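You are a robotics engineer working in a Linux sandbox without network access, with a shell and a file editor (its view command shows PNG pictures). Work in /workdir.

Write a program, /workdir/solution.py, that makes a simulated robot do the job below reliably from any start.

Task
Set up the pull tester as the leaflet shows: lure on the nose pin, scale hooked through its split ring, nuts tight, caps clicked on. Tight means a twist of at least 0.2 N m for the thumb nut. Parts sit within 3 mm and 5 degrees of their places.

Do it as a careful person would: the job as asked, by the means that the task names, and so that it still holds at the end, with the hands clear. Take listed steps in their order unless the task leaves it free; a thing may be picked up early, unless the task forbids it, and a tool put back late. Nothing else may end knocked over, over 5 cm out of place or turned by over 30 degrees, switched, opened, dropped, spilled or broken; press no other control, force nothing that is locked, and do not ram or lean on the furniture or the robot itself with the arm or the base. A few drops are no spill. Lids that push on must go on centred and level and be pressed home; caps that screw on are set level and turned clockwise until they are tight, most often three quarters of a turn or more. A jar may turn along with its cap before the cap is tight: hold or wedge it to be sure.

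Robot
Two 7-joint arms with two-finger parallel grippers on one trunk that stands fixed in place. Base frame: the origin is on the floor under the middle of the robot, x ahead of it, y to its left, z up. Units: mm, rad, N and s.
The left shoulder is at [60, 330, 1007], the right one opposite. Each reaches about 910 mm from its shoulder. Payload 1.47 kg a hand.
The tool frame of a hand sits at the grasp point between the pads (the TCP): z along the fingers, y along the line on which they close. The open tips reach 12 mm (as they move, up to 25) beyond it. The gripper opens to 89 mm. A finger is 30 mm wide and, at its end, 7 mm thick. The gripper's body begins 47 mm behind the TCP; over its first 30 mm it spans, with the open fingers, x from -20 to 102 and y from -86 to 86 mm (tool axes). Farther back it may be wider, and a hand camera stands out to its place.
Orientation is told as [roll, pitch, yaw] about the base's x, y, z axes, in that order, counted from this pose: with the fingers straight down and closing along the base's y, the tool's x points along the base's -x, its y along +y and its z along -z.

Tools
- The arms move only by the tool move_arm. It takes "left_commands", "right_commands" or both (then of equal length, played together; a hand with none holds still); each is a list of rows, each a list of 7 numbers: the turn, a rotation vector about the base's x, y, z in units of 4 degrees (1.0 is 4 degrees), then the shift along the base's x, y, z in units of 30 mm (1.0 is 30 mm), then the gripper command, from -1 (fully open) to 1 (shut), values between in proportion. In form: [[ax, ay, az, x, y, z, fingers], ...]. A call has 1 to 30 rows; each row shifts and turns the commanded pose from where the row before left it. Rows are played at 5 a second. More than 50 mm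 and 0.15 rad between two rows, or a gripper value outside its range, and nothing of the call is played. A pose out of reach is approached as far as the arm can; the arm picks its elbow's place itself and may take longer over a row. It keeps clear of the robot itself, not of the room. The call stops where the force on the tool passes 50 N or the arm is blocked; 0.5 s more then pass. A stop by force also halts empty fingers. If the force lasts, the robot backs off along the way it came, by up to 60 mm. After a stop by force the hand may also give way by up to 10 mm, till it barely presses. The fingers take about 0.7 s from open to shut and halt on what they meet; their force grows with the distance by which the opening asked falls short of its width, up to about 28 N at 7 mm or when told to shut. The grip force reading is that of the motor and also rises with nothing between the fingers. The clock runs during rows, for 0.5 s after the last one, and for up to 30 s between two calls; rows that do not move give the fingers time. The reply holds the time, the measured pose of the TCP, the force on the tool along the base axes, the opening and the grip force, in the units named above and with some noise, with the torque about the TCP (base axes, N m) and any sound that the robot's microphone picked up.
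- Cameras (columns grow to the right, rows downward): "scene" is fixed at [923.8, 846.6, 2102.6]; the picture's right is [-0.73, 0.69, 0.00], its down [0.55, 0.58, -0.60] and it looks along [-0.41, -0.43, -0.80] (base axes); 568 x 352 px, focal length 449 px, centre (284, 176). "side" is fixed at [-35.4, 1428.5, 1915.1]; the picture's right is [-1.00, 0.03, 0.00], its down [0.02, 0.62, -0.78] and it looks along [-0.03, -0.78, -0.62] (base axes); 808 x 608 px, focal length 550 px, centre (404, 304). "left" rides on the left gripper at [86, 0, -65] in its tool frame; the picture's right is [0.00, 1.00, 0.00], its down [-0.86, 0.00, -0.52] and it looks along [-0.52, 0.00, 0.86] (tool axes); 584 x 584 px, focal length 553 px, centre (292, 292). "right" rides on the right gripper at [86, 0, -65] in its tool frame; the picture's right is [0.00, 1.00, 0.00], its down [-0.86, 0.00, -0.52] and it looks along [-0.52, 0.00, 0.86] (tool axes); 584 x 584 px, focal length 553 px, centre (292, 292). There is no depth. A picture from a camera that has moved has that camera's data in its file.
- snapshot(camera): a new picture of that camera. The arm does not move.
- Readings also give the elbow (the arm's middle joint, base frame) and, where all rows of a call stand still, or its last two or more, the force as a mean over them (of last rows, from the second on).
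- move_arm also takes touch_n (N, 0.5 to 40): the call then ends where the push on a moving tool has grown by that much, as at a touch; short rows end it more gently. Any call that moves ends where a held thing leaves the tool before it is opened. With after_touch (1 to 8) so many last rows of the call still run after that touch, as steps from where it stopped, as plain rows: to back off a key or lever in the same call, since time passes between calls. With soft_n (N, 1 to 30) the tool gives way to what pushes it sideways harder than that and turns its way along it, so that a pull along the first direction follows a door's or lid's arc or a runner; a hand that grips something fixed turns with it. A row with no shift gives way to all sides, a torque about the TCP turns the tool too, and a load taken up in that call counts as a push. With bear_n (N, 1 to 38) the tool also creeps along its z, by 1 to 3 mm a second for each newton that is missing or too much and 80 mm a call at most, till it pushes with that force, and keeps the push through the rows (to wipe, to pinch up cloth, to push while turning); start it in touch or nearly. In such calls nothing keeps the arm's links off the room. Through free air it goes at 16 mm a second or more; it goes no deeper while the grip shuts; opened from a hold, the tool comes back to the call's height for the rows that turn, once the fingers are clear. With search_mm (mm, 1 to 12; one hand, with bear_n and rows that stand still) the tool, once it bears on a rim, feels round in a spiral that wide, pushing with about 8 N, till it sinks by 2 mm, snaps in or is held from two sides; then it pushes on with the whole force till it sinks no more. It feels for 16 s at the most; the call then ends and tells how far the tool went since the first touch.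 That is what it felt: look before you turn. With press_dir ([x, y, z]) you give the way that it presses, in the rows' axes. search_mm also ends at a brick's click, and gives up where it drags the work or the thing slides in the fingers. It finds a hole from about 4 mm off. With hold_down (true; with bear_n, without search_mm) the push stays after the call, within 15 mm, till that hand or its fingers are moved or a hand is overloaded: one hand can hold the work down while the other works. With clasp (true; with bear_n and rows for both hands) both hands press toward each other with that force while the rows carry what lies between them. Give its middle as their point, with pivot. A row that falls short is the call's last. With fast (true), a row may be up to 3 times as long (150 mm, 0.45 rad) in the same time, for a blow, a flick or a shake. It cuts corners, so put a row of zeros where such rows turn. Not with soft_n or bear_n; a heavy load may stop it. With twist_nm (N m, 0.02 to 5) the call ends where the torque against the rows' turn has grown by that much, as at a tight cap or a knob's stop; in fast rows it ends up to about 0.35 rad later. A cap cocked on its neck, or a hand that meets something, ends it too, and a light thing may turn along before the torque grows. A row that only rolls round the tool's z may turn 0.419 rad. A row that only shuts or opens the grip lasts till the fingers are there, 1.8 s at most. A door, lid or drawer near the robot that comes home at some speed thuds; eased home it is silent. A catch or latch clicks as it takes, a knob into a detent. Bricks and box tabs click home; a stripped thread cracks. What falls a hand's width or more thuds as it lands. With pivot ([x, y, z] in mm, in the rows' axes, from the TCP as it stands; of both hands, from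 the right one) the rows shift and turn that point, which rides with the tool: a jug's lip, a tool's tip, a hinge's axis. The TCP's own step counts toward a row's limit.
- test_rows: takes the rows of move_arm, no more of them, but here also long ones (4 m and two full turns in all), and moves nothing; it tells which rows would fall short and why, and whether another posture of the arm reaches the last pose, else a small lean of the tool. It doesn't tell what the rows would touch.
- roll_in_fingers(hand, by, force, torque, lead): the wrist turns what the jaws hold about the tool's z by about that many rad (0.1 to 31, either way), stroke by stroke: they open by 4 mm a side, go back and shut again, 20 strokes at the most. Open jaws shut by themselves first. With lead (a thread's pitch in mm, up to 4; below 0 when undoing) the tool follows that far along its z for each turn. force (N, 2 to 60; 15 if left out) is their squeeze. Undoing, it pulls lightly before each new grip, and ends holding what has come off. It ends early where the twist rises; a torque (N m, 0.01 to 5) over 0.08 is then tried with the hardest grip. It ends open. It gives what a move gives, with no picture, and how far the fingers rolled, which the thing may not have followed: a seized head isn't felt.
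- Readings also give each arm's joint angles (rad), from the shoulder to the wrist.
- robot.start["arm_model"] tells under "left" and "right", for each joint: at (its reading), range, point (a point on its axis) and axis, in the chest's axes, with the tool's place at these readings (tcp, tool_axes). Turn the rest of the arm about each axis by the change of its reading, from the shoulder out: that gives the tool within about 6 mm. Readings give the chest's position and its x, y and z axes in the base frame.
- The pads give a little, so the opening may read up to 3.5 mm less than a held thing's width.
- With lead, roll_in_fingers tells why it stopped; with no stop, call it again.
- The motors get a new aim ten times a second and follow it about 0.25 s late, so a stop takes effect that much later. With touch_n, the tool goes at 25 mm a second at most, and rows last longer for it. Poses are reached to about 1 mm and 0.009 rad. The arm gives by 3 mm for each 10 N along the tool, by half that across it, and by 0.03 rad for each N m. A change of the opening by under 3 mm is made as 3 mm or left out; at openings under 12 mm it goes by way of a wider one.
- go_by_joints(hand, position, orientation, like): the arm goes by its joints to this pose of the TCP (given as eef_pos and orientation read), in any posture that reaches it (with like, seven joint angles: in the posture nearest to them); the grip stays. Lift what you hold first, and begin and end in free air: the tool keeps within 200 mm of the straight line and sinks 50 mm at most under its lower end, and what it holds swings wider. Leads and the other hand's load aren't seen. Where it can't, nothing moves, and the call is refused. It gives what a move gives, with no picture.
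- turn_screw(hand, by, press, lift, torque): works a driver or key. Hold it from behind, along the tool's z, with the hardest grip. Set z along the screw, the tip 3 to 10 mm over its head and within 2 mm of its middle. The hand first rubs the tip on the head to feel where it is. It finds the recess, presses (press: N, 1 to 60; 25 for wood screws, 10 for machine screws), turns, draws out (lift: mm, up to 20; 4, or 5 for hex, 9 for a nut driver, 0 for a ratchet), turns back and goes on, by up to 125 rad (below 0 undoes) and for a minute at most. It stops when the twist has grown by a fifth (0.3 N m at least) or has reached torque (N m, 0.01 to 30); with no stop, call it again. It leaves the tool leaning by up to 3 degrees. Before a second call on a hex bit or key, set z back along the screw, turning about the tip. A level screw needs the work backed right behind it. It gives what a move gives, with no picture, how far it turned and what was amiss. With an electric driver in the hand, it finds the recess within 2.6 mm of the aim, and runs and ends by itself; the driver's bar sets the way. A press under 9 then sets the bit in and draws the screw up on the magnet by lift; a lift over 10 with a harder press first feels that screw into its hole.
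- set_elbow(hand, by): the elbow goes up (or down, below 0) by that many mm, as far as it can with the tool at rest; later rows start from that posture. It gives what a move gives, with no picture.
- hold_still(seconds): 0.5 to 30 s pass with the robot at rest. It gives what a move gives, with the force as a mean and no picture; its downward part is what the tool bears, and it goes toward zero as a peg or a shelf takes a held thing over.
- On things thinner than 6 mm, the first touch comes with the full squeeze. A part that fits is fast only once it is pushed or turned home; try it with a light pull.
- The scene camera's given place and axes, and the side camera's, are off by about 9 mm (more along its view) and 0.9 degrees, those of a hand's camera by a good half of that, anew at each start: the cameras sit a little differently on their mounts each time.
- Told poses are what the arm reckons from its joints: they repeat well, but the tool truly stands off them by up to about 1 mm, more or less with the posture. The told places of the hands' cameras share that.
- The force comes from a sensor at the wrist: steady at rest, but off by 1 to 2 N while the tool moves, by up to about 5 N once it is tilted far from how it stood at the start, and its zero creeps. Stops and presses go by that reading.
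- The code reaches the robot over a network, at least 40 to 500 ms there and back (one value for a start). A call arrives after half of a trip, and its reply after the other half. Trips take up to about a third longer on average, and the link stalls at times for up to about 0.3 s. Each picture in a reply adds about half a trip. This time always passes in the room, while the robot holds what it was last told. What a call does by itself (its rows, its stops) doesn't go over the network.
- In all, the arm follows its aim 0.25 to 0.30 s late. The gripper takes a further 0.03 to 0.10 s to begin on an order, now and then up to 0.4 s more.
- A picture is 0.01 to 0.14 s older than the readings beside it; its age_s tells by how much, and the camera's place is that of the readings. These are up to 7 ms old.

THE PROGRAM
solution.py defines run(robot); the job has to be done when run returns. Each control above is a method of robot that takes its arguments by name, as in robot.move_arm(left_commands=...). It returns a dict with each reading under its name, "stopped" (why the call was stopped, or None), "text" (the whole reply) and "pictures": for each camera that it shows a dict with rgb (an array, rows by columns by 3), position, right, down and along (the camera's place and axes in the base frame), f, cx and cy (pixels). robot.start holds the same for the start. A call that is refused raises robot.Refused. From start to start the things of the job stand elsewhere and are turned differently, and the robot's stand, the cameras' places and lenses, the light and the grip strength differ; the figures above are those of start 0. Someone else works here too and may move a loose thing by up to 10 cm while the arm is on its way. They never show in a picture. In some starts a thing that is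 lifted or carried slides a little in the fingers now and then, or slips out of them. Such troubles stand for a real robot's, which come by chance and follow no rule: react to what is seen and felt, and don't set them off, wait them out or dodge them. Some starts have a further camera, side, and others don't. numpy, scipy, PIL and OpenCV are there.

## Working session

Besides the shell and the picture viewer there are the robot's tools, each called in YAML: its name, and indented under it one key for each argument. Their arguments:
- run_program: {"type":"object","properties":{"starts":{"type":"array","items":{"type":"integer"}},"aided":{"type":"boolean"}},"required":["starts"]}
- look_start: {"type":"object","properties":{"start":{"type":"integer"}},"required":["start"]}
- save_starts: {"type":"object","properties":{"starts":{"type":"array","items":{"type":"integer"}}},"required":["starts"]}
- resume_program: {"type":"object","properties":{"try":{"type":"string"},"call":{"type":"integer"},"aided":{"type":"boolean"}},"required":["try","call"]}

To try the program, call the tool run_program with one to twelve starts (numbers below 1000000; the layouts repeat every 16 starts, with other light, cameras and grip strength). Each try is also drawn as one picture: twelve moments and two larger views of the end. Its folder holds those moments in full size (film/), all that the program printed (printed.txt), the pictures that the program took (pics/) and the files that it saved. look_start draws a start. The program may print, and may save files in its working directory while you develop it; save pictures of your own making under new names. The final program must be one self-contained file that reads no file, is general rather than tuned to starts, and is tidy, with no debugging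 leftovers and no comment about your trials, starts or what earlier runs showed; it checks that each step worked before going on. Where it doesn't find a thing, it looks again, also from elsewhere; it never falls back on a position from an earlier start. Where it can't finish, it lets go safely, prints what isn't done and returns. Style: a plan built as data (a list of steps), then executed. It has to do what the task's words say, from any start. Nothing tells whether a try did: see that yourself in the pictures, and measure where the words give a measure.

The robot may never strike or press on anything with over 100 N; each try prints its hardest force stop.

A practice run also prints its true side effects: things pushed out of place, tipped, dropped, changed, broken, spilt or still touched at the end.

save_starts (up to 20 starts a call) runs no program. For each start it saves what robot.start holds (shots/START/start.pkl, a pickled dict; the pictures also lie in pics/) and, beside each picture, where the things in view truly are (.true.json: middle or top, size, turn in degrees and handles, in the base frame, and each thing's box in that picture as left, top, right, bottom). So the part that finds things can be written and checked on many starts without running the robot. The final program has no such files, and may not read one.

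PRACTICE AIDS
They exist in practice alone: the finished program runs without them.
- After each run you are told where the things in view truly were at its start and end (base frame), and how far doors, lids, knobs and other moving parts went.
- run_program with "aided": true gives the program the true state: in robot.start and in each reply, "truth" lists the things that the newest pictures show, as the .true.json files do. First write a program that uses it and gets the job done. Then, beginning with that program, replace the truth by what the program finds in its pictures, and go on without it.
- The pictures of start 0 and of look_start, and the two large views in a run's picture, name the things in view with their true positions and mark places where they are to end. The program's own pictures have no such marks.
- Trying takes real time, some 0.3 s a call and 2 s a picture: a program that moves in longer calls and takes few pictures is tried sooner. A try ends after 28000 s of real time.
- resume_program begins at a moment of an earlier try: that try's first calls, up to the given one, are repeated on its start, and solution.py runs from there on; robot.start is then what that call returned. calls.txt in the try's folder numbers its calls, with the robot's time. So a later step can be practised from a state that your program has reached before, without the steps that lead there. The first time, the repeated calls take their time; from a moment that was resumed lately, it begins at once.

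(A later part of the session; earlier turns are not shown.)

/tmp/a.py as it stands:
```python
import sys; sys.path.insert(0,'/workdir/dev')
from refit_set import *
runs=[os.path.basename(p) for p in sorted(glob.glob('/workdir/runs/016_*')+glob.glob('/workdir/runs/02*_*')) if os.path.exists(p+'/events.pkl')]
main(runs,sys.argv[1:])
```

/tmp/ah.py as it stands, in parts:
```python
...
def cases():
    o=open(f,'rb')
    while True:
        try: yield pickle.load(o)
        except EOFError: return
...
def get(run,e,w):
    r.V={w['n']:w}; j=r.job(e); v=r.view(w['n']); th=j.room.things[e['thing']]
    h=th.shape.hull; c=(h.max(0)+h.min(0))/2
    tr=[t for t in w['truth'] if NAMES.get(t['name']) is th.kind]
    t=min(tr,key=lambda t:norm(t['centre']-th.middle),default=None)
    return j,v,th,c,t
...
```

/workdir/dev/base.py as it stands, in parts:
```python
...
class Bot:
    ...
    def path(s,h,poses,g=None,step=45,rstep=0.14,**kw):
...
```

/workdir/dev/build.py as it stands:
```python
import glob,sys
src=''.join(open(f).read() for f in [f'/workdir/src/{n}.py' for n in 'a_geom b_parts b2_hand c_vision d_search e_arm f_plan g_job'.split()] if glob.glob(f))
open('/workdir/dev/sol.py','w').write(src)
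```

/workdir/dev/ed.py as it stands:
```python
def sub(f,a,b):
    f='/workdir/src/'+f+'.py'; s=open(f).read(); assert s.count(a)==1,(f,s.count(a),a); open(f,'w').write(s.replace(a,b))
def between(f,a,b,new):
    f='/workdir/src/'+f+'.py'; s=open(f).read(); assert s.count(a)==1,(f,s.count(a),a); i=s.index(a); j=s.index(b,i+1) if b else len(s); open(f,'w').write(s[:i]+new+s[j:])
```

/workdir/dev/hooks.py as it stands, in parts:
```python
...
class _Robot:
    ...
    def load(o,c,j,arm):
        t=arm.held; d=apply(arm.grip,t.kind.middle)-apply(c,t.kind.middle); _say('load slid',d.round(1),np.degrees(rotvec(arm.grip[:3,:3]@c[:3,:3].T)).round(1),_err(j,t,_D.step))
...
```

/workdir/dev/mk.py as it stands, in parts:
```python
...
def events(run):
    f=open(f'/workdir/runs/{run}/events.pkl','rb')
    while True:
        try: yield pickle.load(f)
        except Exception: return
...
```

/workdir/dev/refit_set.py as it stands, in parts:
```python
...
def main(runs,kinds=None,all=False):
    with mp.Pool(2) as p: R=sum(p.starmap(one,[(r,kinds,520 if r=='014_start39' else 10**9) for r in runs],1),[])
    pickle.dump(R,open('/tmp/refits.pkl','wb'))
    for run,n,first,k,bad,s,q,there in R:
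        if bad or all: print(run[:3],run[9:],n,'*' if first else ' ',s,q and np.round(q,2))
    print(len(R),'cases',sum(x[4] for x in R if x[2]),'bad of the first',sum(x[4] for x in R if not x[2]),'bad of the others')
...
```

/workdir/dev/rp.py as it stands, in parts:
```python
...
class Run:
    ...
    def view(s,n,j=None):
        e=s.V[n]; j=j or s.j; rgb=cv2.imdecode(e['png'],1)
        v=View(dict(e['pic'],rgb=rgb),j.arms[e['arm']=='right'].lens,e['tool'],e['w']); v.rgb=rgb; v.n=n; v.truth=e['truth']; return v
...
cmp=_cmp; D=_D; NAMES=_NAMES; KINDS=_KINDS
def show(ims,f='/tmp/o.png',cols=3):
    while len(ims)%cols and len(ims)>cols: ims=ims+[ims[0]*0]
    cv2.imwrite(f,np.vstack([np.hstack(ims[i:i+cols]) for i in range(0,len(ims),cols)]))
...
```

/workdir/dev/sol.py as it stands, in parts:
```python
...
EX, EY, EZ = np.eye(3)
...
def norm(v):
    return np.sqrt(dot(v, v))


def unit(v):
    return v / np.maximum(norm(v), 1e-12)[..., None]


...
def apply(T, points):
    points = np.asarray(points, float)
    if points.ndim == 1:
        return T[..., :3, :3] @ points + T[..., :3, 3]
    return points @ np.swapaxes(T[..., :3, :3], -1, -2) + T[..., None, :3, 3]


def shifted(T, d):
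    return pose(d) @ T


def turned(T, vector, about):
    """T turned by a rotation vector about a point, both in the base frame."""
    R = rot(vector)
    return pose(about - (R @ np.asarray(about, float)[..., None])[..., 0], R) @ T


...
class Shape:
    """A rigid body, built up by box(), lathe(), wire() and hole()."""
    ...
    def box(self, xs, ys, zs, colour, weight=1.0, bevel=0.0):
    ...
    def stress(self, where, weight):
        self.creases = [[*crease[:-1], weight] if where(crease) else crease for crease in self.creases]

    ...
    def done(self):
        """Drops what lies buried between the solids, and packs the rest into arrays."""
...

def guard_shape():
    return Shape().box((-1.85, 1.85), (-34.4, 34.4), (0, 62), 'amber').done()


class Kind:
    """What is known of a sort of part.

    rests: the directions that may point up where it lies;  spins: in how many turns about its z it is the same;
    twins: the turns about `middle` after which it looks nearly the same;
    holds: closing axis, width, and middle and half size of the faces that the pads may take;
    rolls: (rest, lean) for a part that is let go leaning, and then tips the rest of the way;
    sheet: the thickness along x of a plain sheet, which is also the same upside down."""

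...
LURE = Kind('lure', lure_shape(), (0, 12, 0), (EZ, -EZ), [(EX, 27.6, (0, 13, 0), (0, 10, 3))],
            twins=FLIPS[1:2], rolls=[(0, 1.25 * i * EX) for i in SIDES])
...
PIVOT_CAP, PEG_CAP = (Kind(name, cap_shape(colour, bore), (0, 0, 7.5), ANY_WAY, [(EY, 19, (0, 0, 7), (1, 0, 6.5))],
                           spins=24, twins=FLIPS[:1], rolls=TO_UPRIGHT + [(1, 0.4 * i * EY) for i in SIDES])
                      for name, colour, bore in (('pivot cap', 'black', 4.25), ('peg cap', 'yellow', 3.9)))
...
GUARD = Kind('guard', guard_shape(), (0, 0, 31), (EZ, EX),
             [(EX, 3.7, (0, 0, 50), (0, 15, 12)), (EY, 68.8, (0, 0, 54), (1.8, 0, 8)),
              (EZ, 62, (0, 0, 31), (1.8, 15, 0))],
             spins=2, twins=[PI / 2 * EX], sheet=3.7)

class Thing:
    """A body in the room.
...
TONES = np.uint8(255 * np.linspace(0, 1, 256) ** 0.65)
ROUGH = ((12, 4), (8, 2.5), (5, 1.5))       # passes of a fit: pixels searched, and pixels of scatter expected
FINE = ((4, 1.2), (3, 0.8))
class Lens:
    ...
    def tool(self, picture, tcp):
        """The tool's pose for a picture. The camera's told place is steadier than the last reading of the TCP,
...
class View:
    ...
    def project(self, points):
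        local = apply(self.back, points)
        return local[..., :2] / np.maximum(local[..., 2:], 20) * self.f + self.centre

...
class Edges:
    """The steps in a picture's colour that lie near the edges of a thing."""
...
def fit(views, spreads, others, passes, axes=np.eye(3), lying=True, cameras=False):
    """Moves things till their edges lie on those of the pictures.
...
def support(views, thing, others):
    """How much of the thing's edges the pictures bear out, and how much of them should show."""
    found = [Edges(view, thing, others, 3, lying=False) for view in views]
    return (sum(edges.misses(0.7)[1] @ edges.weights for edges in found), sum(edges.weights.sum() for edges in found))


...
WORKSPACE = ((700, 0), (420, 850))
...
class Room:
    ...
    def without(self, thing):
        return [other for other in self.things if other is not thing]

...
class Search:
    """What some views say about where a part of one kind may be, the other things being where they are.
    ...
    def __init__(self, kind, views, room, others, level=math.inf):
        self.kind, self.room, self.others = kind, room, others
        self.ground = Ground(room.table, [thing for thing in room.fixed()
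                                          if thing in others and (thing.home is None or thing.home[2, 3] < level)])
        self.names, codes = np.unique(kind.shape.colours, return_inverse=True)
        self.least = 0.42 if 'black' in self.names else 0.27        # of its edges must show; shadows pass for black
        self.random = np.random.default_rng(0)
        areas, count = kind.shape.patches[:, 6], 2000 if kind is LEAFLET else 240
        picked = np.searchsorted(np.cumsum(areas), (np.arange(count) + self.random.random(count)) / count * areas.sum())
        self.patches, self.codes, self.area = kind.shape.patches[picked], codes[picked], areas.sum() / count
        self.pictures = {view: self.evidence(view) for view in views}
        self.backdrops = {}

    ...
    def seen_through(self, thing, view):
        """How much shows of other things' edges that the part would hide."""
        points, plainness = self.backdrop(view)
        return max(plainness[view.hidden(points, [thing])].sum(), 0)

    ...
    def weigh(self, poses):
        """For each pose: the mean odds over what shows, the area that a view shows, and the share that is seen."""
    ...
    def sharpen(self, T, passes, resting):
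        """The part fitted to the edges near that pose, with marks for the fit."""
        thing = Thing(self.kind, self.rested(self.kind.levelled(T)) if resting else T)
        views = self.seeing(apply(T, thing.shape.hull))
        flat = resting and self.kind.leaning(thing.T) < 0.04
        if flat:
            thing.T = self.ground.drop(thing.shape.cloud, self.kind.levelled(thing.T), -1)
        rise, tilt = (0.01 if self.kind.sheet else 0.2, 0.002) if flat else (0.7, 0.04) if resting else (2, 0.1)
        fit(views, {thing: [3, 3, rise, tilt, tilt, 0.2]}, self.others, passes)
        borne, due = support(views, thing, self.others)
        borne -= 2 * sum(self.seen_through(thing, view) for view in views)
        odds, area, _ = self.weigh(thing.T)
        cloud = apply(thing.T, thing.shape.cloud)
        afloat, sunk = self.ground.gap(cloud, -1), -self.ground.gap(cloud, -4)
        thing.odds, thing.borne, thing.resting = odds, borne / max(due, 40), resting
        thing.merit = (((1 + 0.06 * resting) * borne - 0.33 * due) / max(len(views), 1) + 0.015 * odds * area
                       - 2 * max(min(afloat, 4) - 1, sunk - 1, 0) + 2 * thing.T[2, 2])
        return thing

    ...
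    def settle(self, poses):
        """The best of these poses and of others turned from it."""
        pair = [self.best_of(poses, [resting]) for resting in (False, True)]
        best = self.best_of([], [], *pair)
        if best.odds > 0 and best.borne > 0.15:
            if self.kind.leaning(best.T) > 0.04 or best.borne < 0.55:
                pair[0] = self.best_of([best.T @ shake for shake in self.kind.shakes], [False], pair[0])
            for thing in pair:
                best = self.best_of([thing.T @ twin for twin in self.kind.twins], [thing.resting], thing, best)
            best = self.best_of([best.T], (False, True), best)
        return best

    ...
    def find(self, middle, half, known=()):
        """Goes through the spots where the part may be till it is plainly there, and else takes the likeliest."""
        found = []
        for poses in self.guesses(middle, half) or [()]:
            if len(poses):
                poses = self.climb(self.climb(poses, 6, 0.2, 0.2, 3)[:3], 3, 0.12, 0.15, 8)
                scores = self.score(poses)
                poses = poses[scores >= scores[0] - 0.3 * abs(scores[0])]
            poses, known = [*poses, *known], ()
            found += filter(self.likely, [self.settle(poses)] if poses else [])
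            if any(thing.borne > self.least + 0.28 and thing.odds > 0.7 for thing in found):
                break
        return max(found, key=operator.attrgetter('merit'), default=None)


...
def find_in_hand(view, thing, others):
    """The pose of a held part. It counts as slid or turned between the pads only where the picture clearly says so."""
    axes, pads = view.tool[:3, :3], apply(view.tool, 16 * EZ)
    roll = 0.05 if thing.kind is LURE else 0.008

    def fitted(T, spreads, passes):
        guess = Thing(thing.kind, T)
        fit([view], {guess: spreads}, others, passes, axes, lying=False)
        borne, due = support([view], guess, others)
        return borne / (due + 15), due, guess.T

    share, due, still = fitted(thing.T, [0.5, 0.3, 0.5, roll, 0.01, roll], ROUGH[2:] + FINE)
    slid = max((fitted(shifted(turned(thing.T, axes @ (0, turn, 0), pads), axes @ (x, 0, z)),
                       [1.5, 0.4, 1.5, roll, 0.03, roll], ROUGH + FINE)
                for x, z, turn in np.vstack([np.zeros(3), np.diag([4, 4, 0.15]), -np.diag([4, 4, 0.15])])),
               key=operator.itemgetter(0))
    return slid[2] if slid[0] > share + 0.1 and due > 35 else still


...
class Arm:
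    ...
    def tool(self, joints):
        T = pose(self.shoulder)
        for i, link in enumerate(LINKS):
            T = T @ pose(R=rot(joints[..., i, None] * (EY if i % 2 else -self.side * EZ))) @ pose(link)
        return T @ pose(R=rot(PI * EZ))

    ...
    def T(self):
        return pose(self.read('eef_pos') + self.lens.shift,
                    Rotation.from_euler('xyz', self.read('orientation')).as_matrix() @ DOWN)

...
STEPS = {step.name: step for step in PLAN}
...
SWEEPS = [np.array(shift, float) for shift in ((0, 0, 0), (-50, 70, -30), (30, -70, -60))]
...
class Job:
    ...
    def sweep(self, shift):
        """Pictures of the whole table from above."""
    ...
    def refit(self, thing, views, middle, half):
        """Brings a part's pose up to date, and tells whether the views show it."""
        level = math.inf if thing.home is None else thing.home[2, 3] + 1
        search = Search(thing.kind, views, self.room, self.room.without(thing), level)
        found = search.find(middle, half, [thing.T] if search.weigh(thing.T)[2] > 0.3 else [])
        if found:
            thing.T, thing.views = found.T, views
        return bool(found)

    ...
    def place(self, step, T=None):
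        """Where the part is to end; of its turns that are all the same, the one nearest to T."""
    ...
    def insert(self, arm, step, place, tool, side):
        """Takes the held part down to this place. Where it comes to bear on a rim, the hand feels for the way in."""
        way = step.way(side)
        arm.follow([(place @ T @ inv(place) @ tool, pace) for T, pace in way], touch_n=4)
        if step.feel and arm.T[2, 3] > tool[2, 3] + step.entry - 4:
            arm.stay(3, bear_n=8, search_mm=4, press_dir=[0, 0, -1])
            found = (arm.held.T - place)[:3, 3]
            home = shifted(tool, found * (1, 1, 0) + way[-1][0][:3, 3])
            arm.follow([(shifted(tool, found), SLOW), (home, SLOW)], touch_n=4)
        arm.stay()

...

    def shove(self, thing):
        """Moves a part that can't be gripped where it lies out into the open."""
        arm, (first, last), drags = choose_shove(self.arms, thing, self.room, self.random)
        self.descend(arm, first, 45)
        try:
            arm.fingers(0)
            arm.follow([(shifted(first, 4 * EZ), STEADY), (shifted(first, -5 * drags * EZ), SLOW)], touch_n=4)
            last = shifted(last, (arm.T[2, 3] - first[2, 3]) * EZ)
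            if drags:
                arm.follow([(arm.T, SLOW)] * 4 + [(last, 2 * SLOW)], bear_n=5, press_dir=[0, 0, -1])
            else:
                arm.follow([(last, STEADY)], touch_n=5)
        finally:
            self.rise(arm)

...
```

```bash
cd /workdir/dev; python3 - <<'EOF'
from ed import *
sub('d_search','''            if any(thing.borne > self.least + 0.28 and thing.odds > 0.7 for thing in found):
''','''            if any(thing.borne > self.ample and thing.odds > 0.7 for thing in found):
''')
sub('d_search','''best.borne < 0.55:''','''best.borne < self.ample:''')
sub('d_search','''        self.least = 0.42 if 'black' in self.names else 0.27        # of its edges must show; shadows pass for black
''','''        # The shares of its edges that make the part likely, and that leave no doubt. Shadows pass for black.
        self.least, self.ample = 0.42 if 'black' in self.names else 0.27, 0.7 if kind is PIVOT_CAP else 0.55
''')
sub('d_search','''best.borne < self.ample:''','''best.borne < 0.55:''')
EOF
cd ..; python3 dev/build.py; cat > /tmp/ah2.py <<'EOF'
import sys; sys.path.insert(0,'/tmp')
from ah import *
import multiprocessing as mp
def mkshape(h,w):
    s=Shape().box((-h,h),(-34.4,34.4),(0,62),'amber'); s.stress(lambda c:abs(c[3])>.9,w); return s.done()
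GUARD.shape=mkshape(2.05,15)
def one(case):
    run,e,w=case; j,view,thing,c,t=get(run,e,w)
    if t is None or norm(t['centre']-apply(thing.T,c))>23: return None
    others=j.room.without(thing)
    axes, pads = view.tool[:3, :3], apply(view.tool, 16 * EZ)
    roll = 0.05 if thing.kind is LURE else 0.008
    def fitted(T, spreads, passes):
        guess = Thing(thing.kind, T)
        fit([view], {guess: spreads}, others, passes, axes, lying=False)
        borne, due = support([view], guess, others)
        return borne / (due + 15), due, norm(apply(guess.T,c)-t['centre']), Search(thing.kind,[view],j.room,[]).weigh(guess.T)[0] if 0 else 0
    down=unit((-EZ@axes)*(1,0,1))
    out=[fitted(thing.T, [0.5, 0.3, 0.5, roll, 0.01, roll], ROUGH[2:] + FINE)]
    for x,z,turn in [*np.vstack([np.zeros(3), np.diag([4, 4, 0.15]), -np.diag([4, 4, 0.15])]),*[(down[0]*k,down[2]*k,0) for k in (9,14,19)]]:
        out.append(fitted(shifted(turned(thing.T, axes @ (0, turn, 0), pads), axes @ (x, 0, z)),[1.5, 0.4, 1.5, roll, 0.03, roll], ROUGH + FINE))
    return run,w['n'],thing.kind.name,w['w'],norm(t['centre']-apply(thing.T,c)),np.array(out)
if __name__=='__main__':
    with mp.Pool(2) as p: R=[x for x in p.imap(one,cases(),4) if x]
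    pickle.dump(R,open('/tmp/ah2.pkl','wb'))
EOF
cd dev; time timeout 570 python3 /tmp/ah2.py; ./x <<'EOF'
R=pickle.load(open('/tmp/ah2.pkl','rb'))
def ev(rule,verbose=False):
    E=[]
    for run,n,k,w,e0,o in R:
        i=rule(o); E.append(o[i,2])
        if verbose and (o[i,2]>2.8 or e0>3.5): print(run,n,k,w,'e0 %.1f'%e0,'pick',i,'err %.1f'%o[i,2],'shares',o[:,0].round(2),'errs',o[:,2].round(0))
    E=np.array(E); print(len(E),'rms %.2f'%np.sqrt((E**2).mean()),(E>2).sum(),(E>3).sum(),(E>6).sum())
def rule(m,far,pen=0):
    def f(o):
        s=o[:,0].copy(); s[8:]-=pen; i=1+s[1:8+far].argmax()
        return i if s[i]>s[0]+m and o[0,1]>35 else 0
    return f
for m in (.05,.1,.15):
    for far in (0,3): print(m,far,end=' '); ev(rule(m,far))
ev(rule(.1,3),True)
EOF
```

```text
0.05 0 616 rms 1.53 51 14 2
0.05 3 616 rms 1.46 52 15 2
0.1 0 616 rms 1.65 47 13 3
0.1 3 616 rms 1.33 47 12 1
0.15 0 616 rms 1.73 47 12 3
0.15 3 616 rms 1.32 47 11 1
014_start13 144 post 16.1 e0 19.8 pick 9 err 4.1 shares [0.19 0.2  0.23 0.29 0.24 0.25 0.24 0.17 0.42 0.53 0.42] errs [20. 20. 17. 15. 17. 22. 22. 22. 11.  4.  1.]
014_start13 407 guard 4.0 e0 4.8 pick 0 err 4.9 shares [0.47 0.49 0.51 0.48 0.46 0.48 0.51 0.53 0.46 0.41 0.34] errs [ 5.  1.  5.  4.  4.  1.  2.  3.  6.  9. 15.]
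014_start33 134 bridge 22.1 e0 3.7 pick 3 err 0.6 shares [0.56 0.69 0.69 0.69 0.63 0.33 0.26 0.53 0.69 0.35 0.27] errs [ 1.  1.  1.  1.  1.  7.  9.  5.  1.  3. 12.]
014_start39 977 lever 19.9 e0 5.5 pick 0 err 5.8 shares [0.33 0.33 0.3  0.31 0.38 0.33 0.31 0.27 0.28 0.21 0.18] errs [ 6.  5.  9.  8.  2.  3.  4.  7. 13. 18. 24.]
014_start39 1202 lever 19.9 e0 9.0 pick 0 err 8.8 shares [0.3  0.3  0.28 0.3  0.28 0.37 0.27 0.24 0.22 0.16 0.16] errs [ 9.  8. 11. 10.  6.  4.  8. 10. 13. 17. 20.]
015_start22 422 lever 19.9 e0 3.7 pick 5 err 0.8 shares [0.34 0.61 0.36 0.36 0.48 0.61 0.6  0.58 0.34 0.17 0.2 ] errs [ 3.  1.  8.  7.  5.  1.  1.  2.  8. 12. 17.]
015_start22 640 guard 3.9 e0 3.6 pick 0 err 2.7 shares [0.54 0.57 0.56 0.51 0.49 0.59 0.55 0.56 0.57 0.6  0.55] errs [ 3.  1.  3.  4.  3.  2.  1.  2.  6. 11. 16.]
015_start31 585 scale 28.1 e0 4.4 pick 0 err 1.1 shares [0.59 0.62 0.52 0.62 0.52 0.5  0.62 0.39 0.44 0.44 0.41] errs [1. 0. 3. 0. 3. 2. 1. 5. 9. 9. 9.]
015_start37 478 scale 18.1 e0 1.0 pick 6 err 5.3 shares [0.47 0.53 0.4  0.52 0.54 0.42 0.58 0.49 0.52 0.26 0.24] errs [ 2.  3.  3.  3.  3.  3.  5.  1.  4. 16. 20.]
016_start59 561 lever 19.9 e0 2.2 pick 0 err 2.9 shares [0.55 0.55 0.46 0.51 0.31 0.42 0.44 0.46 0.35 0.31 0.21] errs [ 3.  3.  4.  5.  5.  7.  6.  7.  8.  9. 17.]
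016_start60 530 scale 28.0 e0 4.3 pick 0 err 2.3 shares [0.65 0.67 0.6  0.6  0.44 0.74 0.68 0.55 0.58 0.58 0.53] errs [ 2.  1.  4.  5.  9.  1.  1.  3.  6.  6. 13.]
018_start70 456 lever 20.4 e0 5.3 pick 0 err 3.9 shares [0.37 0.38 0.38 0.38 0.38 0.37 0.31 0.31 0.29 0.29 0.22] errs [ 4.  2.  3.  2.  4.  3.  8. 11.  6.  6. 11.]
020_start85 521 scale 18.0 e0 2.5 pick 0 err 4.1 shares [0.55 0.59 0.57 0.58 0.58 0.48 0.59 0.54 0.52 0.51 0.27] errs [ 4.  4.  2.  2.  3.  7.  3.  5.  4.  4. 16.]
020_start88 689 guard 4.0 e0 19.8 pick 10 err 2.9 shares [0.44 0.45 0.52 0.54 0.54 0.48 0.44 0.5  0.5  0.53 0.61] errs [20. 19. 20. 15. 20. 22. 24. 21.  9.  5.  3.]
020_start90 775 guard 68.9 e0 4.3 pick 3 err 0.7 shares [0.33 0.33 0.66 0.67 0.49 0.31 0.3  0.27 0.35 0.32 0.3 ] errs [ 4.  4.  1.  1.  1.  7.  8.  6.  4. 10. 16.]
020_start91 894 lever 19.9 e0 4.6 pick 0 err 4.0 shares [0.56 0.6  0.59 0.6  0.59 0.6  0.56 0.5  0.33 0.29 0.17] errs [ 4.  1.  1.  1.  1.  1.  3.  6.  5.  5. 10.]
021_start105 536 scale 17.9 e0 2.8 pick 0 err 3.7 shares [0.57 0.57 0.48 0.57 0.55 0.49 0.55 0.52 0.45 0.44 0.44] errs [4. 4. 6. 4. 3. 4. 4. 4. 3. 6. 6.]
021_start105 767 guard 3.9 e0 6.4 pick 2 err 4.1 shares [0.29 0.27 0.49 0.48 0.35 0.29 0.29 0.41 0.46 0.45 0.39] errs [ 6.  7.  4.  1.  7.  6. 10.  7.  3.  6. 13.]
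021_start108 511 scale 27.9 e0 5.5 pick 0 err 3.2 shares [0.59 0.67 0.61 0.68 0.67 0.67 0.66 0.67 0.63 0.6  0.55] errs [3. 1. 4. 2. 2. 1. 1. 3. 3. 7. 8.]
021_start108 757 guard 3.9 e0 5.4 pick 1 err 4.2 shares [0.39 0.58 0.51 0.58 0.55 0.49 0.47 0.53 0.58 0.49 0.46] errs [ 5.  4.  7.  4.  6. 10.  9.  7.  3.  7. 12.]
616 rms 1.33 47 12 1
real	2m57.225s
user	5m43.385s
sys	0m2.775s
```

```bash
cd /workdir/dev; python3 - <<'EOF'
from ed import *
between('b_parts','def guard_shape():','class Kind:','''def guard_shape():
    s = Shape().box((-2.05, 2.05), (-34.4, 34.4), (0, 62), 'amber')
    s.stress(lambda crease: abs(crease[3]) > 0.9, 12)       # seen edge on, only its corners tell where it ends
    return s.done()


''')
sub('b_parts','''[(EX, 3.7, (0, 0, 50)''','''[(EX, 3.9, (0, 0, 50)''')
sub('b_parts','''sheet=3.7)''','''sheet=4.1)''')
between('d_search','''    share, due, still = fitted(''','','''    share, due, still = fitted(thing.T, [0.5, 0.3, 0.5, roll, 0.01, roll], ROUGH[2:] + FINE)
    loosely = functools.partial(fitted, spreads=[1.5, 0.4, 1.5, roll, 0.03, roll], passes=ROUGH + FINE)
    slides = [*np.diag([4, 4, 0.15]), *np.diag([-4, -4, -0.15]), *np.outer((0, 9, 14, 19), [*-axes[2, ::2], 0])]
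    slid = max((loosely(shifted(turned(thing.T, axes @ (0, turn, 0), pads), axes @ (x, 0, z))) for x, z, turn in slides),
               key=operator.itemgetter(0))
    return loosely(slid[2])[2] if slid[0] > share + 0.1 and due > 35 else still
''')
EOF
cd ..; python3 dev/build.py; awk 'length>120{print FILENAME": "FNR}' src/*.py; cd dev; time timeout 400 python3 /tmp/a.py guard; ./x 200 <<'EOF'
sys.path.insert(0,'/tmp')
from ah import *
for run,e,w in cases():
    if (run,w['n']) in {('014_start13',144),('020_start88',689),('021_start99',809),('021_start99',903),('021_start105',767),('021_start108',757),('015_start37',478),('014_start33',134),('020_start90',775)}:
        j,v,th,c,t=get(run,e,w); T=find_in_hand(v,th,j.room.without(th)); print(run,w['n'],cmp(Thing(th.kind,T)))
EOF
```

```text
src/d_search.py: 419
020 90 735 * guard at [ 630.2 -226.2  759. ] tilt 79.2 /80 err [-0.8  0.8 -2. ] dyaw 0 BAD None
021 108 772 * LOST guard [719. 167. 815.] None
021 99 966 * guard at [ 625.3 -168.5  781.8] tilt 0.8 /3 err [3.3 2.5 0.8] dyaw 0 BAD None
58 cases 3 bad of the first 0 bad of the others
014_start13 144 post at [671.3   1.7 798.6] tilt 0.2 /1 err [ 2.3 -0.3  3.6] dyaw -89 BAD
014_start33 134 bridge at [755.5 150.6 832.1] tilt 1.8 /2 err [-0.5 -0.4  0.1] dyaw -0
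015_start37 478 scale at [573.  236.5 785.2] tilt 40.0 /40 err [-4.   1.5  3.2] dyaw 0 BAD
020_start88 689 guard at [670.6  69.7 843.7] tilt 1.0 /0 err [0.6 3.7 1.7] dyaw 0 BAD
020_start90 775 guard at [590.5   0.1 796.4] tilt 1.4 /1 err [ 0.5  0.1 -0.6] dyaw -0
021_start105 767 guard at [670.3  66.5 858.9] tilt 1.3 /0 err [0.3 0.5 1.9] dyaw 0
021_start108 757 guard at [719.6 166.4 854.9] tilt 1.6 /1 err [ 0.6  0.4 -3.1] dyaw -0 BAD
021_start99 809 guard at [720.1  13.9 861.9] tilt 0.2 /0 err [ 0.1 -1.1 -1.1] dyaw -1
021_start99 903 guard at [720.3  14.  862.6] tilt 0.2 /0 err [ 0.3 -1.  -0.4] dyaw -1
real	1m31.137s
user	2m22.127s
sys	0m21.043s
```

```bash
cd /workdir; grep -A14 "===== guard" runs/021_start108/mylog.txt | cut -c1-170;  ./dev/x 300 <<'EOF'
r=Run('021_start108',780)
e,j,V,th=r.load('refit',772)
T0=th.T.copy()
for w in (1,4,12):
    s=Shape().box((-2.05,2.05),(-34.4,34.4),(0,62),'amber'); s.stress(lambda c:abs(c[3])>.9,w); GUARD.shape=th.shape=s.done()
    S=Search(GUARD,V,j.room,j.room.without(th)); t=S.settle([j.place(STEPS['guard'])]); print(w,cmp(t),t.odds,t.borne,support(V,t,j.room.without(th)),[S.seen_through(t,v) for v in V])
    th.T=T0; print(j.refit(th,V,*e['args']),cmp(th))
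ims=[]
for v in V:
    im=TONES[v.rgb][:,:,::-1].copy()
    for p in v.project(apply(t.T,Edges(v,t,j.room.without(th),3,False).points)): cv2.circle(im,(int(p[0]+.5),int(p[1]+.5)),1,(0,255,0),-1)
    ims.append(im)
show(ims)
EOF
```

```text
739 1562s 259c  ===== guard
745 1573s 261c  refit guard at [620.   -4.9 780.3] tilt 0.9 /0 err [ 0.   0.1 -0.7] dyaw -0 moved 1.5
745 1573s 262c  carry left w 3.7 lean -10>-10 tip [ 0.  -1.7 40.6] last
757 1599s 264c  load slid [1.4 0.  0.1] [ 0.1 -0.5  0.2] off [ 0.3  1.4 53.4] [-1.   0.3 -0.3]
762 1611s 264c  load slid [ 0.3 -0.2 -0.3] [0.5 0.1 0. ] off [0.1 0.9 5.6] [-0.   0.4  0.1]
772 1628s 266c  bed moved [-0.66 -0.16 -0.09 -0.11] now [755.33 143.57 764.41]
772 1628s 268c  refit guard at [719.3 165.3 808.9] tilt 0.1 /0 err [ 0.3 -0.7 -0.1] dyaw 0 moved 6.3
772 1628s 268c  sits? off [ 0.1 -0.3 -0.5] [ 0.1 -0.   0.7]
772 1628s 268c  ===== lever
779 1639s 269c  bed moved [0.05 0.54 0.04 0.21] now [755.38 144.11 764.45]
779 1639s 270c  refit lever at [729.7  12.3 785.1] tilt 0.9 /0 err [0.7 0.3 0.1] dyaw 1 moved 0.6
779 1639s 270c  sits? off [-0.3 -0.7 -0.5] [0.6 0.7 0.3]
779 1639s 270c  ===== scale
786 1650s 272c  refit scale at [755.3  98.  786.9] tilt 0.1 /0 err [ 0.3  0.  -1.1] dyaw 1 moved 1.9
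786 1650s 272c  sits? off [-0.4  0.4  0.1] [-0.1  0.  -0.6]
1 guard at [719.4 165.5 809.6] tilt 0.3 /0 err [ 0.4 -0.5  0.6] dyaw 0 1.2358433879375716 0.4256478161012482 (np.float64(160.92029366637394), np.float64(237.0)) [np.float64(24.505784307729947), np.float64(5.515096317459109)]
True guard at [719.4 165.2 808.9] tilt 179.9 /0 err [ 0.4 -0.8 -0.1] dyaw 0
4 guard at [719.4 165.3 809.6] tilt 0.3 /0 err [ 0.4 -0.7  0.6] dyaw 0 1.184517776820147 0.44021533289709586 (np.float64(170.34727227951498), np.float64(250.0)) [np.float64(24.6316232101614), np.float64(5.515096317459109)]
True guard at [719.4 165.3 808.9] tilt 179.9 /0 err [ 0.4 -0.7 -0.1] dyaw 0
12 guard at [719.4 165.3 809.6] tilt 0.3 /0 err [ 0.4 -0.7  0.6] dyaw 0 1.19146954457313 0.4548719022844293 (np.float64(189.51664461696714), np.float64(282.0)) [np.float64(25.106287768919934), np.float64(5.515096317459109)]
False guard at [719.4 166.6 815. ] tilt 0.4 /0 err [0.4 0.6 6. ] dyaw -0 BAD
```

View /tmp/o.png

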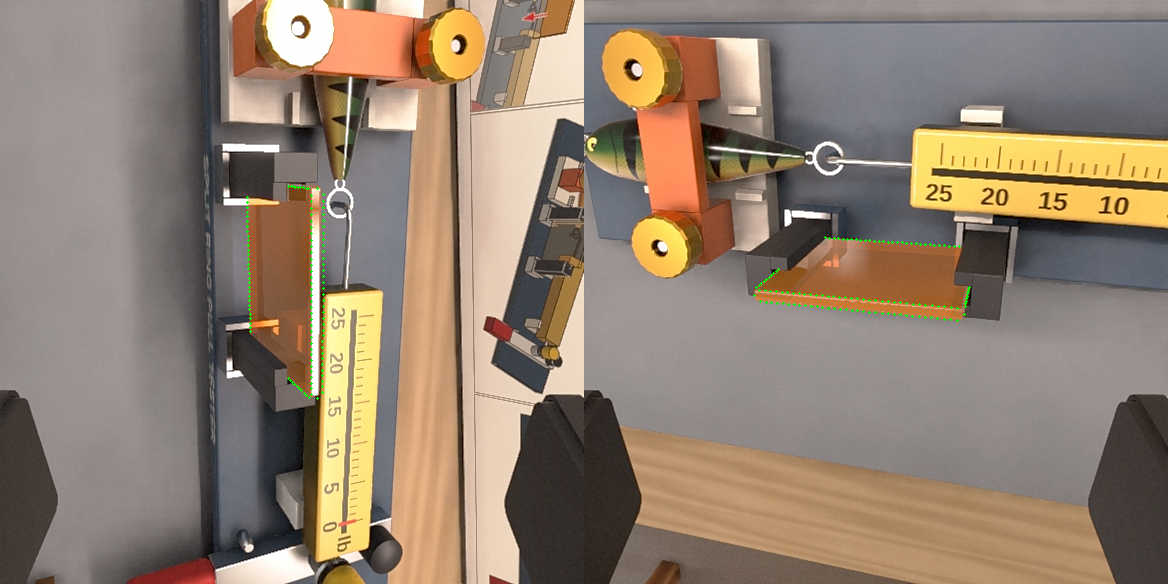

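```bash
cd /workdir/dev; python3 - <<'EOF'
from ed import *
sub('d_search','''        borne -= 2 * sum(self.seen_through(thing, view) for view in views)
''','''        borne -= self.opacity * sum(self.seen_through(thing, view) for view in views)
''')
sub('d_search','''        self.random = np.random.default_rng(0)
        areas,''','''        self.opacity, self.random = 0.5 if kind is GUARD else 2, np.random.default_rng(0)
        areas,''')
sub('g_job','''        found = search.find(middle, half, [thing.T] if search.weigh(thing.T)[2] > 0.3 else [])
''','''        places = [self.place(STEPS[name], thing.T) for name, part in self.parts.items() if part is thing]
        known = [thing.T] + [T for T in places if norm(apply(T, thing.kind.middle) - thing.middle) < 35]
        found = search.find(middle, half, [T for T in known if search.weigh(T)[2] > 0.3])
''')
sub('d_search','''    slid = max((loosely(shifted(turned(thing.T, axes @ (0, turn, 0), pads), axes @ (x, 0, z))) for x, z, turn in slides),
               key=operator.itemgetter(0))
''','''    starts = [shifted(turned(thing.T, axes @ (0, turn, 0), pads), axes @ (x, 0, z)) for x, z, turn in slides]
    slid = max(map(loosely, starts), key=operator.itemgetter(0))
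''')
between('g_job','    def shove(self, thing):','        arm, (first, last), drags','''    def shove(self, thing):
        """Moves a part that can't be gripped where it lies out into the open, unless it turns out to lie elsewhere."""
        rival = Search(thing.kind, self.sweep(SWEEPS[0]), self.room, self.room.without(thing)).find(*WORKSPACE)
        if rival and rival.borne > 0.55 and norm(rival.middle - thing.middle) > 40:
            thing.T = rival.T
            return
''')
EOF
cd ..; python3 dev/build.py; awk 'length>120{print FILENAME": "FNR}' src/*.py; cat > /tmp/a.py <<'EOF'
import sys; sys.path.insert(0,'/workdir/dev')
from refit_set import *
runs=[os.path.basename(p) for p in sorted(glob.glob('/workdir/runs/'+sys.argv[1])) if os.path.exists(p+'/events.pkl')]
main(runs,sys.argv[2:])
EOF
cd dev; (time timeout 2000 python3 /tmp/a.py '02*_*') > /tmp/a.txt 2>&1; cat /tmp/a.txt
```

```text
Still running in the background as job /tmp/bash_jobs.1000/d6ceb0b8afdc (pid 32459).
```

```bash
cd /workdir; ./dev/x 300 <<'EOF'
r=Run('021_start99',750)
ims=[]
for n in (659,663,669,675,747):
    e,j,V,th=r.load('hand',n); v=V[0]; D.truth=v.truth
    print(n,cmp(th),[(t['name'],t['centre'],t['tilt'],t['yaw']) for t in v.truth if 'bed' in t['name'] or 'post' in t['name']], j.room.bed.T[:3,3])
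    if n in (663,675,747):
        im=TONES[v.rgb][:,:,::-1].copy()
        for t in (th,j.room.bed):
          for p in v.project(apply(t.T,Edges(v,t,j.room.things,3,False).points)): cv2.circle(im,(int(p[0]+.5),int(p[1]+.5)),1,(0,255,0),-1)
        ims.append(im)
show(ims)
EOF
```

```text
659 post at [719.9  52.6 814.9] tilt 0.3 /0 err [ 0.9  1.6 -1.1] dyaw 1 [('grooved guard post', [719.0, 51.0, 816.0], 0, -91.0), ('grooved guard post', [536.0, -218.0, 770.0], 0, -26.0), ('pull tester bed', [756.0, -7.0, 782.0], 0, -90.0)] [755.92  -6.72 763.48]
663 post at [719.7  52.7 801.9] tilt 0.4 /1 err [ 0.7  1.7 -1.1] dyaw 1 [('grooved guard post', [719.0, 51.0, 803.0], 1, -91.0), ('grooved guard post', [536.0, -218.0, 770.0], 0, -26.0), ('pull tester bed', [756.0, -7.0, 782.0], 0, -90.0)] [755.95  -5.87 763.3 ]
669 post at [720.   52.6 802. ] tilt 0.4 /0 err [-0.   1.6 -1. ] dyaw 1 [('grooved guard post', [720.0, 51.0, 803.0], 0, -91.0), ('grooved guard post', [536.0, -218.0, 770.0], 0, -26.0), ('pull tester bed', [756.0, -7.0, 782.0], 0, -90.0)] [755.81  -6.08 763.26]
675 post at [720.1  51.8 803. ] tilt 0.3 /1 err [-0.9  1.8 -2. ] dyaw 1 BAD [('grooved guard post', [721.0, 50.0, 805.0], 1, -91.0), ('grooved guard post', [536.0, -218.0, 770.0], 0, -26.0), ('pull tester bed', [756.0, -7.0, 782.0], 0, -90.0)] [755.99  -5.94 763.23]
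747 post at [719.4  53.3 792.6] tilt 0.2 /0 err [ 0.4  1.3 -1.4] dyaw 1 [('grooved guard post', [719.0, 52.0, 794.0], 0, -91.0), ('grooved guard post', [536.0, -218.0, 770.0], 0, -26.0), ('pull tester bed', [756.0, -7.0, 782.0], 0, -90.0)] [755.7   -6.12 763.25]
```

View /tmp/o.png

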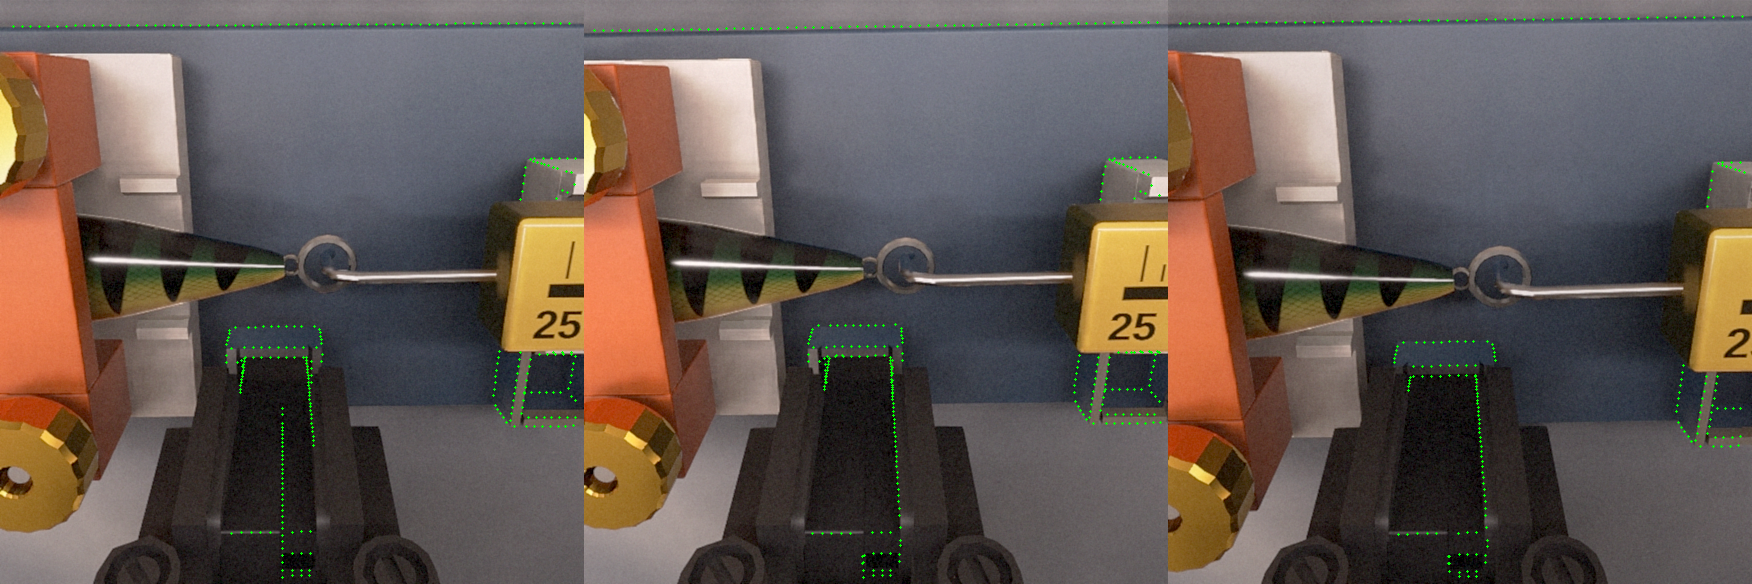

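```bash
cd /workdir/dev; python3 - <<'EOF'
from ed import *
sub('g_job','''tool[2, 3] + step.entry - 4:''','''tool[2, 3] + step.entry - (4 if step.rest else 7):''')
between('g_job','''        rival = Search(thing.kind''','        arm, (first, last), drags','''        views = self.sweep(SWEEPS[self.random.integers(len(SWEEPS))])
        rival = Search(thing.kind, views, self.room, self.room.without(thing)).find(*WORKSPACE, [thing.T])
        if rival and rival.borne > 0.55 and norm(rival.middle - thing.middle) > 40:
            thing.T = rival.T
            return
''')
EOF
cat /tmp/a.txt
```

```text
(no output)
```

```bash
cat /tmp/a.txt; cd /workdir; grep -c BAD runs/02*/mylog.txt | tr '\n' ' '
```

```text
020 84 95 * lure at [512.6 381.2 748.8] tilt 9.0 /16 err [-0.4  0.2 -1.2] dyaw -0 BAD None
020 89 492 * LOST pivot cap [484. 100. 746.] None
020 89 539 * pivot cap at [ 733.8 -193.3  766. ] tilt 33.4 /0 err [ 267.8 -215.3   18. ] dyaw 0 BAD None
020 89 640 * pivot cap at [669.1  28.6 774.3] tilt 73.9 /0 err [203.1   6.6  26.3] dyaw 0 BAD None
020 89 646 * pivot cap at [669.3  28.4 771.4] tilt 0.0 /0 err [203.3   6.4  23.4] dyaw 0 BAD None
020 89 652 * pivot cap at [668.8  28.1 770.7] tilt 5.0 /0 err [202.8   6.1  22.7] dyaw 0 BAD None
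020 89 671 * pivot cap at [666.2  25.  767.3] tilt 89.4 /0 err [200.2   3.   19.3] dyaw 0 BAD None
020 89 827 * pivot cap at [671.9 116.5 765.1] tilt 89.9 /0 err [205.9  94.5  17.1] dyaw 0 BAD None
020 89 836 * pivot cap at [670.7 115.3 765.6] tilt 96.8 /0 err [204.7  93.3  17.6] dyaw 0 BAD None
020 90 735 * guard at [ 630.2 -226.2  759. ] tilt 79.2 /80 err [-0.8  0.8 -2. ] dyaw 0 BAD None
021 100 101 * lure at [512.8 380.8 749.3] tilt 10.7 /16 err [-0.2 -0.2 -0.7] dyaw -0 BAD None
021 102 417 * lever at [ 490.5 -316.2  763.7] tilt 3.5 /31 err [ 6.5 -2.2 -0.3] dyaw -3 BAD None
021 105 715 * LOST post [668.  27. 885.] None
021 94 101 * lure at [506.6 323.6 750.7] tilt 9.3 /15 err [-0.4 -0.4 -1.3] dyaw -0 BAD None
021 99 124 * lure at [754.4  99.5 784.4] tilt 5.8 /0 err [ 0.4  2.5 -0.6] dyaw -0 BAD None
021 99 424 * lever at [ 646.7 -272.3  771. ] tilt 0.1 /0 err [1.7 1.7 0. ] dyaw 0 BAD None
021 99 459 * pivot cap at [ 777.2 -356.6  758.6] tilt 90.0 /0 err [ 241.2 -251.6   10.6] dyaw 0 BAD None
021 99 966 * guard at [ 625.3 -168.5  781.8] tilt 0.8 /3 err [3.3 2.5 0.8] dyaw 0 BAD None
617 cases 18 bad of the first 0 bad of the others

real	13m39.906s
user	24m31.367s
sys	0m6.913s
runs/020_start80/mylog.txt:0 runs/020_start84/mylog.txt:1 runs/020_start85/mylog.txt:0 runs/020_start88/mylog.txt:0 runs/020_start89/mylog.txt:11 runs/020_start90/mylog.txt:0 runs/020_start91/mylog.txt:0 runs/020_start93/mylog.txt:0 runs/021_start100/mylog.txt:1 runs/021_start102/mylog.txt:12 runs/021_start105/mylog.txt:0 runs/021_start107/mylog.txt:0 runs/021_start108/mylog.txt:0 runs/021_start94/mylog.txt:1 runs/021_start97/mylog.txt:0 runs/021_start99/mylog.txt:14 
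```

```bash
cd /workdir && ls && ls dev data src && wc -l src/* && cat dev/mk.py dev/build.py
```

```text
data
dev
pics
runs
shots
solution.py
src
start0
tab.py
data:
col.pkl
g1.pkl
g3.pkl
g4.pkl
g7.pkl
geo5.pkl
mech5.pkl
mech8.pkl
src_013
src_014
src_015
src_016
src_018
src_020
src_021
src_pre14
sv

dev:
base.py
bed2.py
bed_set.py
build.py
col_set.py
ed.py
exp_nut.py
fit0.py
g1.py
g2.py
g3.py
g4.py
g5.py
g6.py
g7.py
ga_set.py
gr.py
hand_set.py
hooks.py
hs2.py
k0.py
mc.py
meas.py
mk.py
mont.py
off.py
ov.py
p1.py
p2.py
rc_set.py
refit_set.py
rp.py
sol.py
t1.py
t2.py
t3.py
t4.py
t5.py
t6.py
t7.py
t8.py
t9.py
tw_set.py
v1.py
v2.py
x

src:
a_geom.py
b2_hand.py
b_parts.py
c_vision.py
d_search.py
e_arm.py
f_plan.py
g_job.py
   285 src/a_geom.py
    62 src/b2_hand.py
   202 src/b_parts.py
   205 src/c_vision.py
   421 src/d_search.py
   193 src/e_arm.py
   283 src/f_plan.py
   545 src/g_job.py
  2196 total
"""mk.py [final | RUN STEP]: writes solution.py"""
import os,sys,pickle; sys.path.insert(0,'/workdir/dev'); import build
def events(run):
    f=open(f'/workdir/runs/{run}/events.pkl','rb')
    while True:
        try: yield pickle.load(f)
        except Exception: return
if __name__=='__main__':
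    src=build.src
    if sys.argv[1:]!=['final']: src+=open('/workdir/dev/hooks.py').read()
    src+=os.environ.get('X','')+'\n' if os.environ.get('X') else ''
    if len(sys.argv)>2:
        e=[e for e in events(sys.argv[1]) if (e['what']=='step' and e['step']==sys.argv[2] if len(sys.argv)<4 else e['what']!='view' and e['state']['n']==int(sys.argv[3]))][-(len(sys.argv)>3)]; st=dict(e['state'],step=sys.argv[2])
        src+='_RESUME=%r\n'%pickle.dumps(st); print('resume at call',st['n'])
    open('/workdir/solution.py','w').write(src); compile(src,'solution.py','exec')
import glob,sys
src=''.join(open(f).read() for f in [f'/workdir/src/{n}.py' for n in 'a_geom b_parts b2_hand c_vision d_search e_arm f_plan g_job'.split()] if glob.glob(f))
open('/workdir/dev/sol.py','w').write(src)
```

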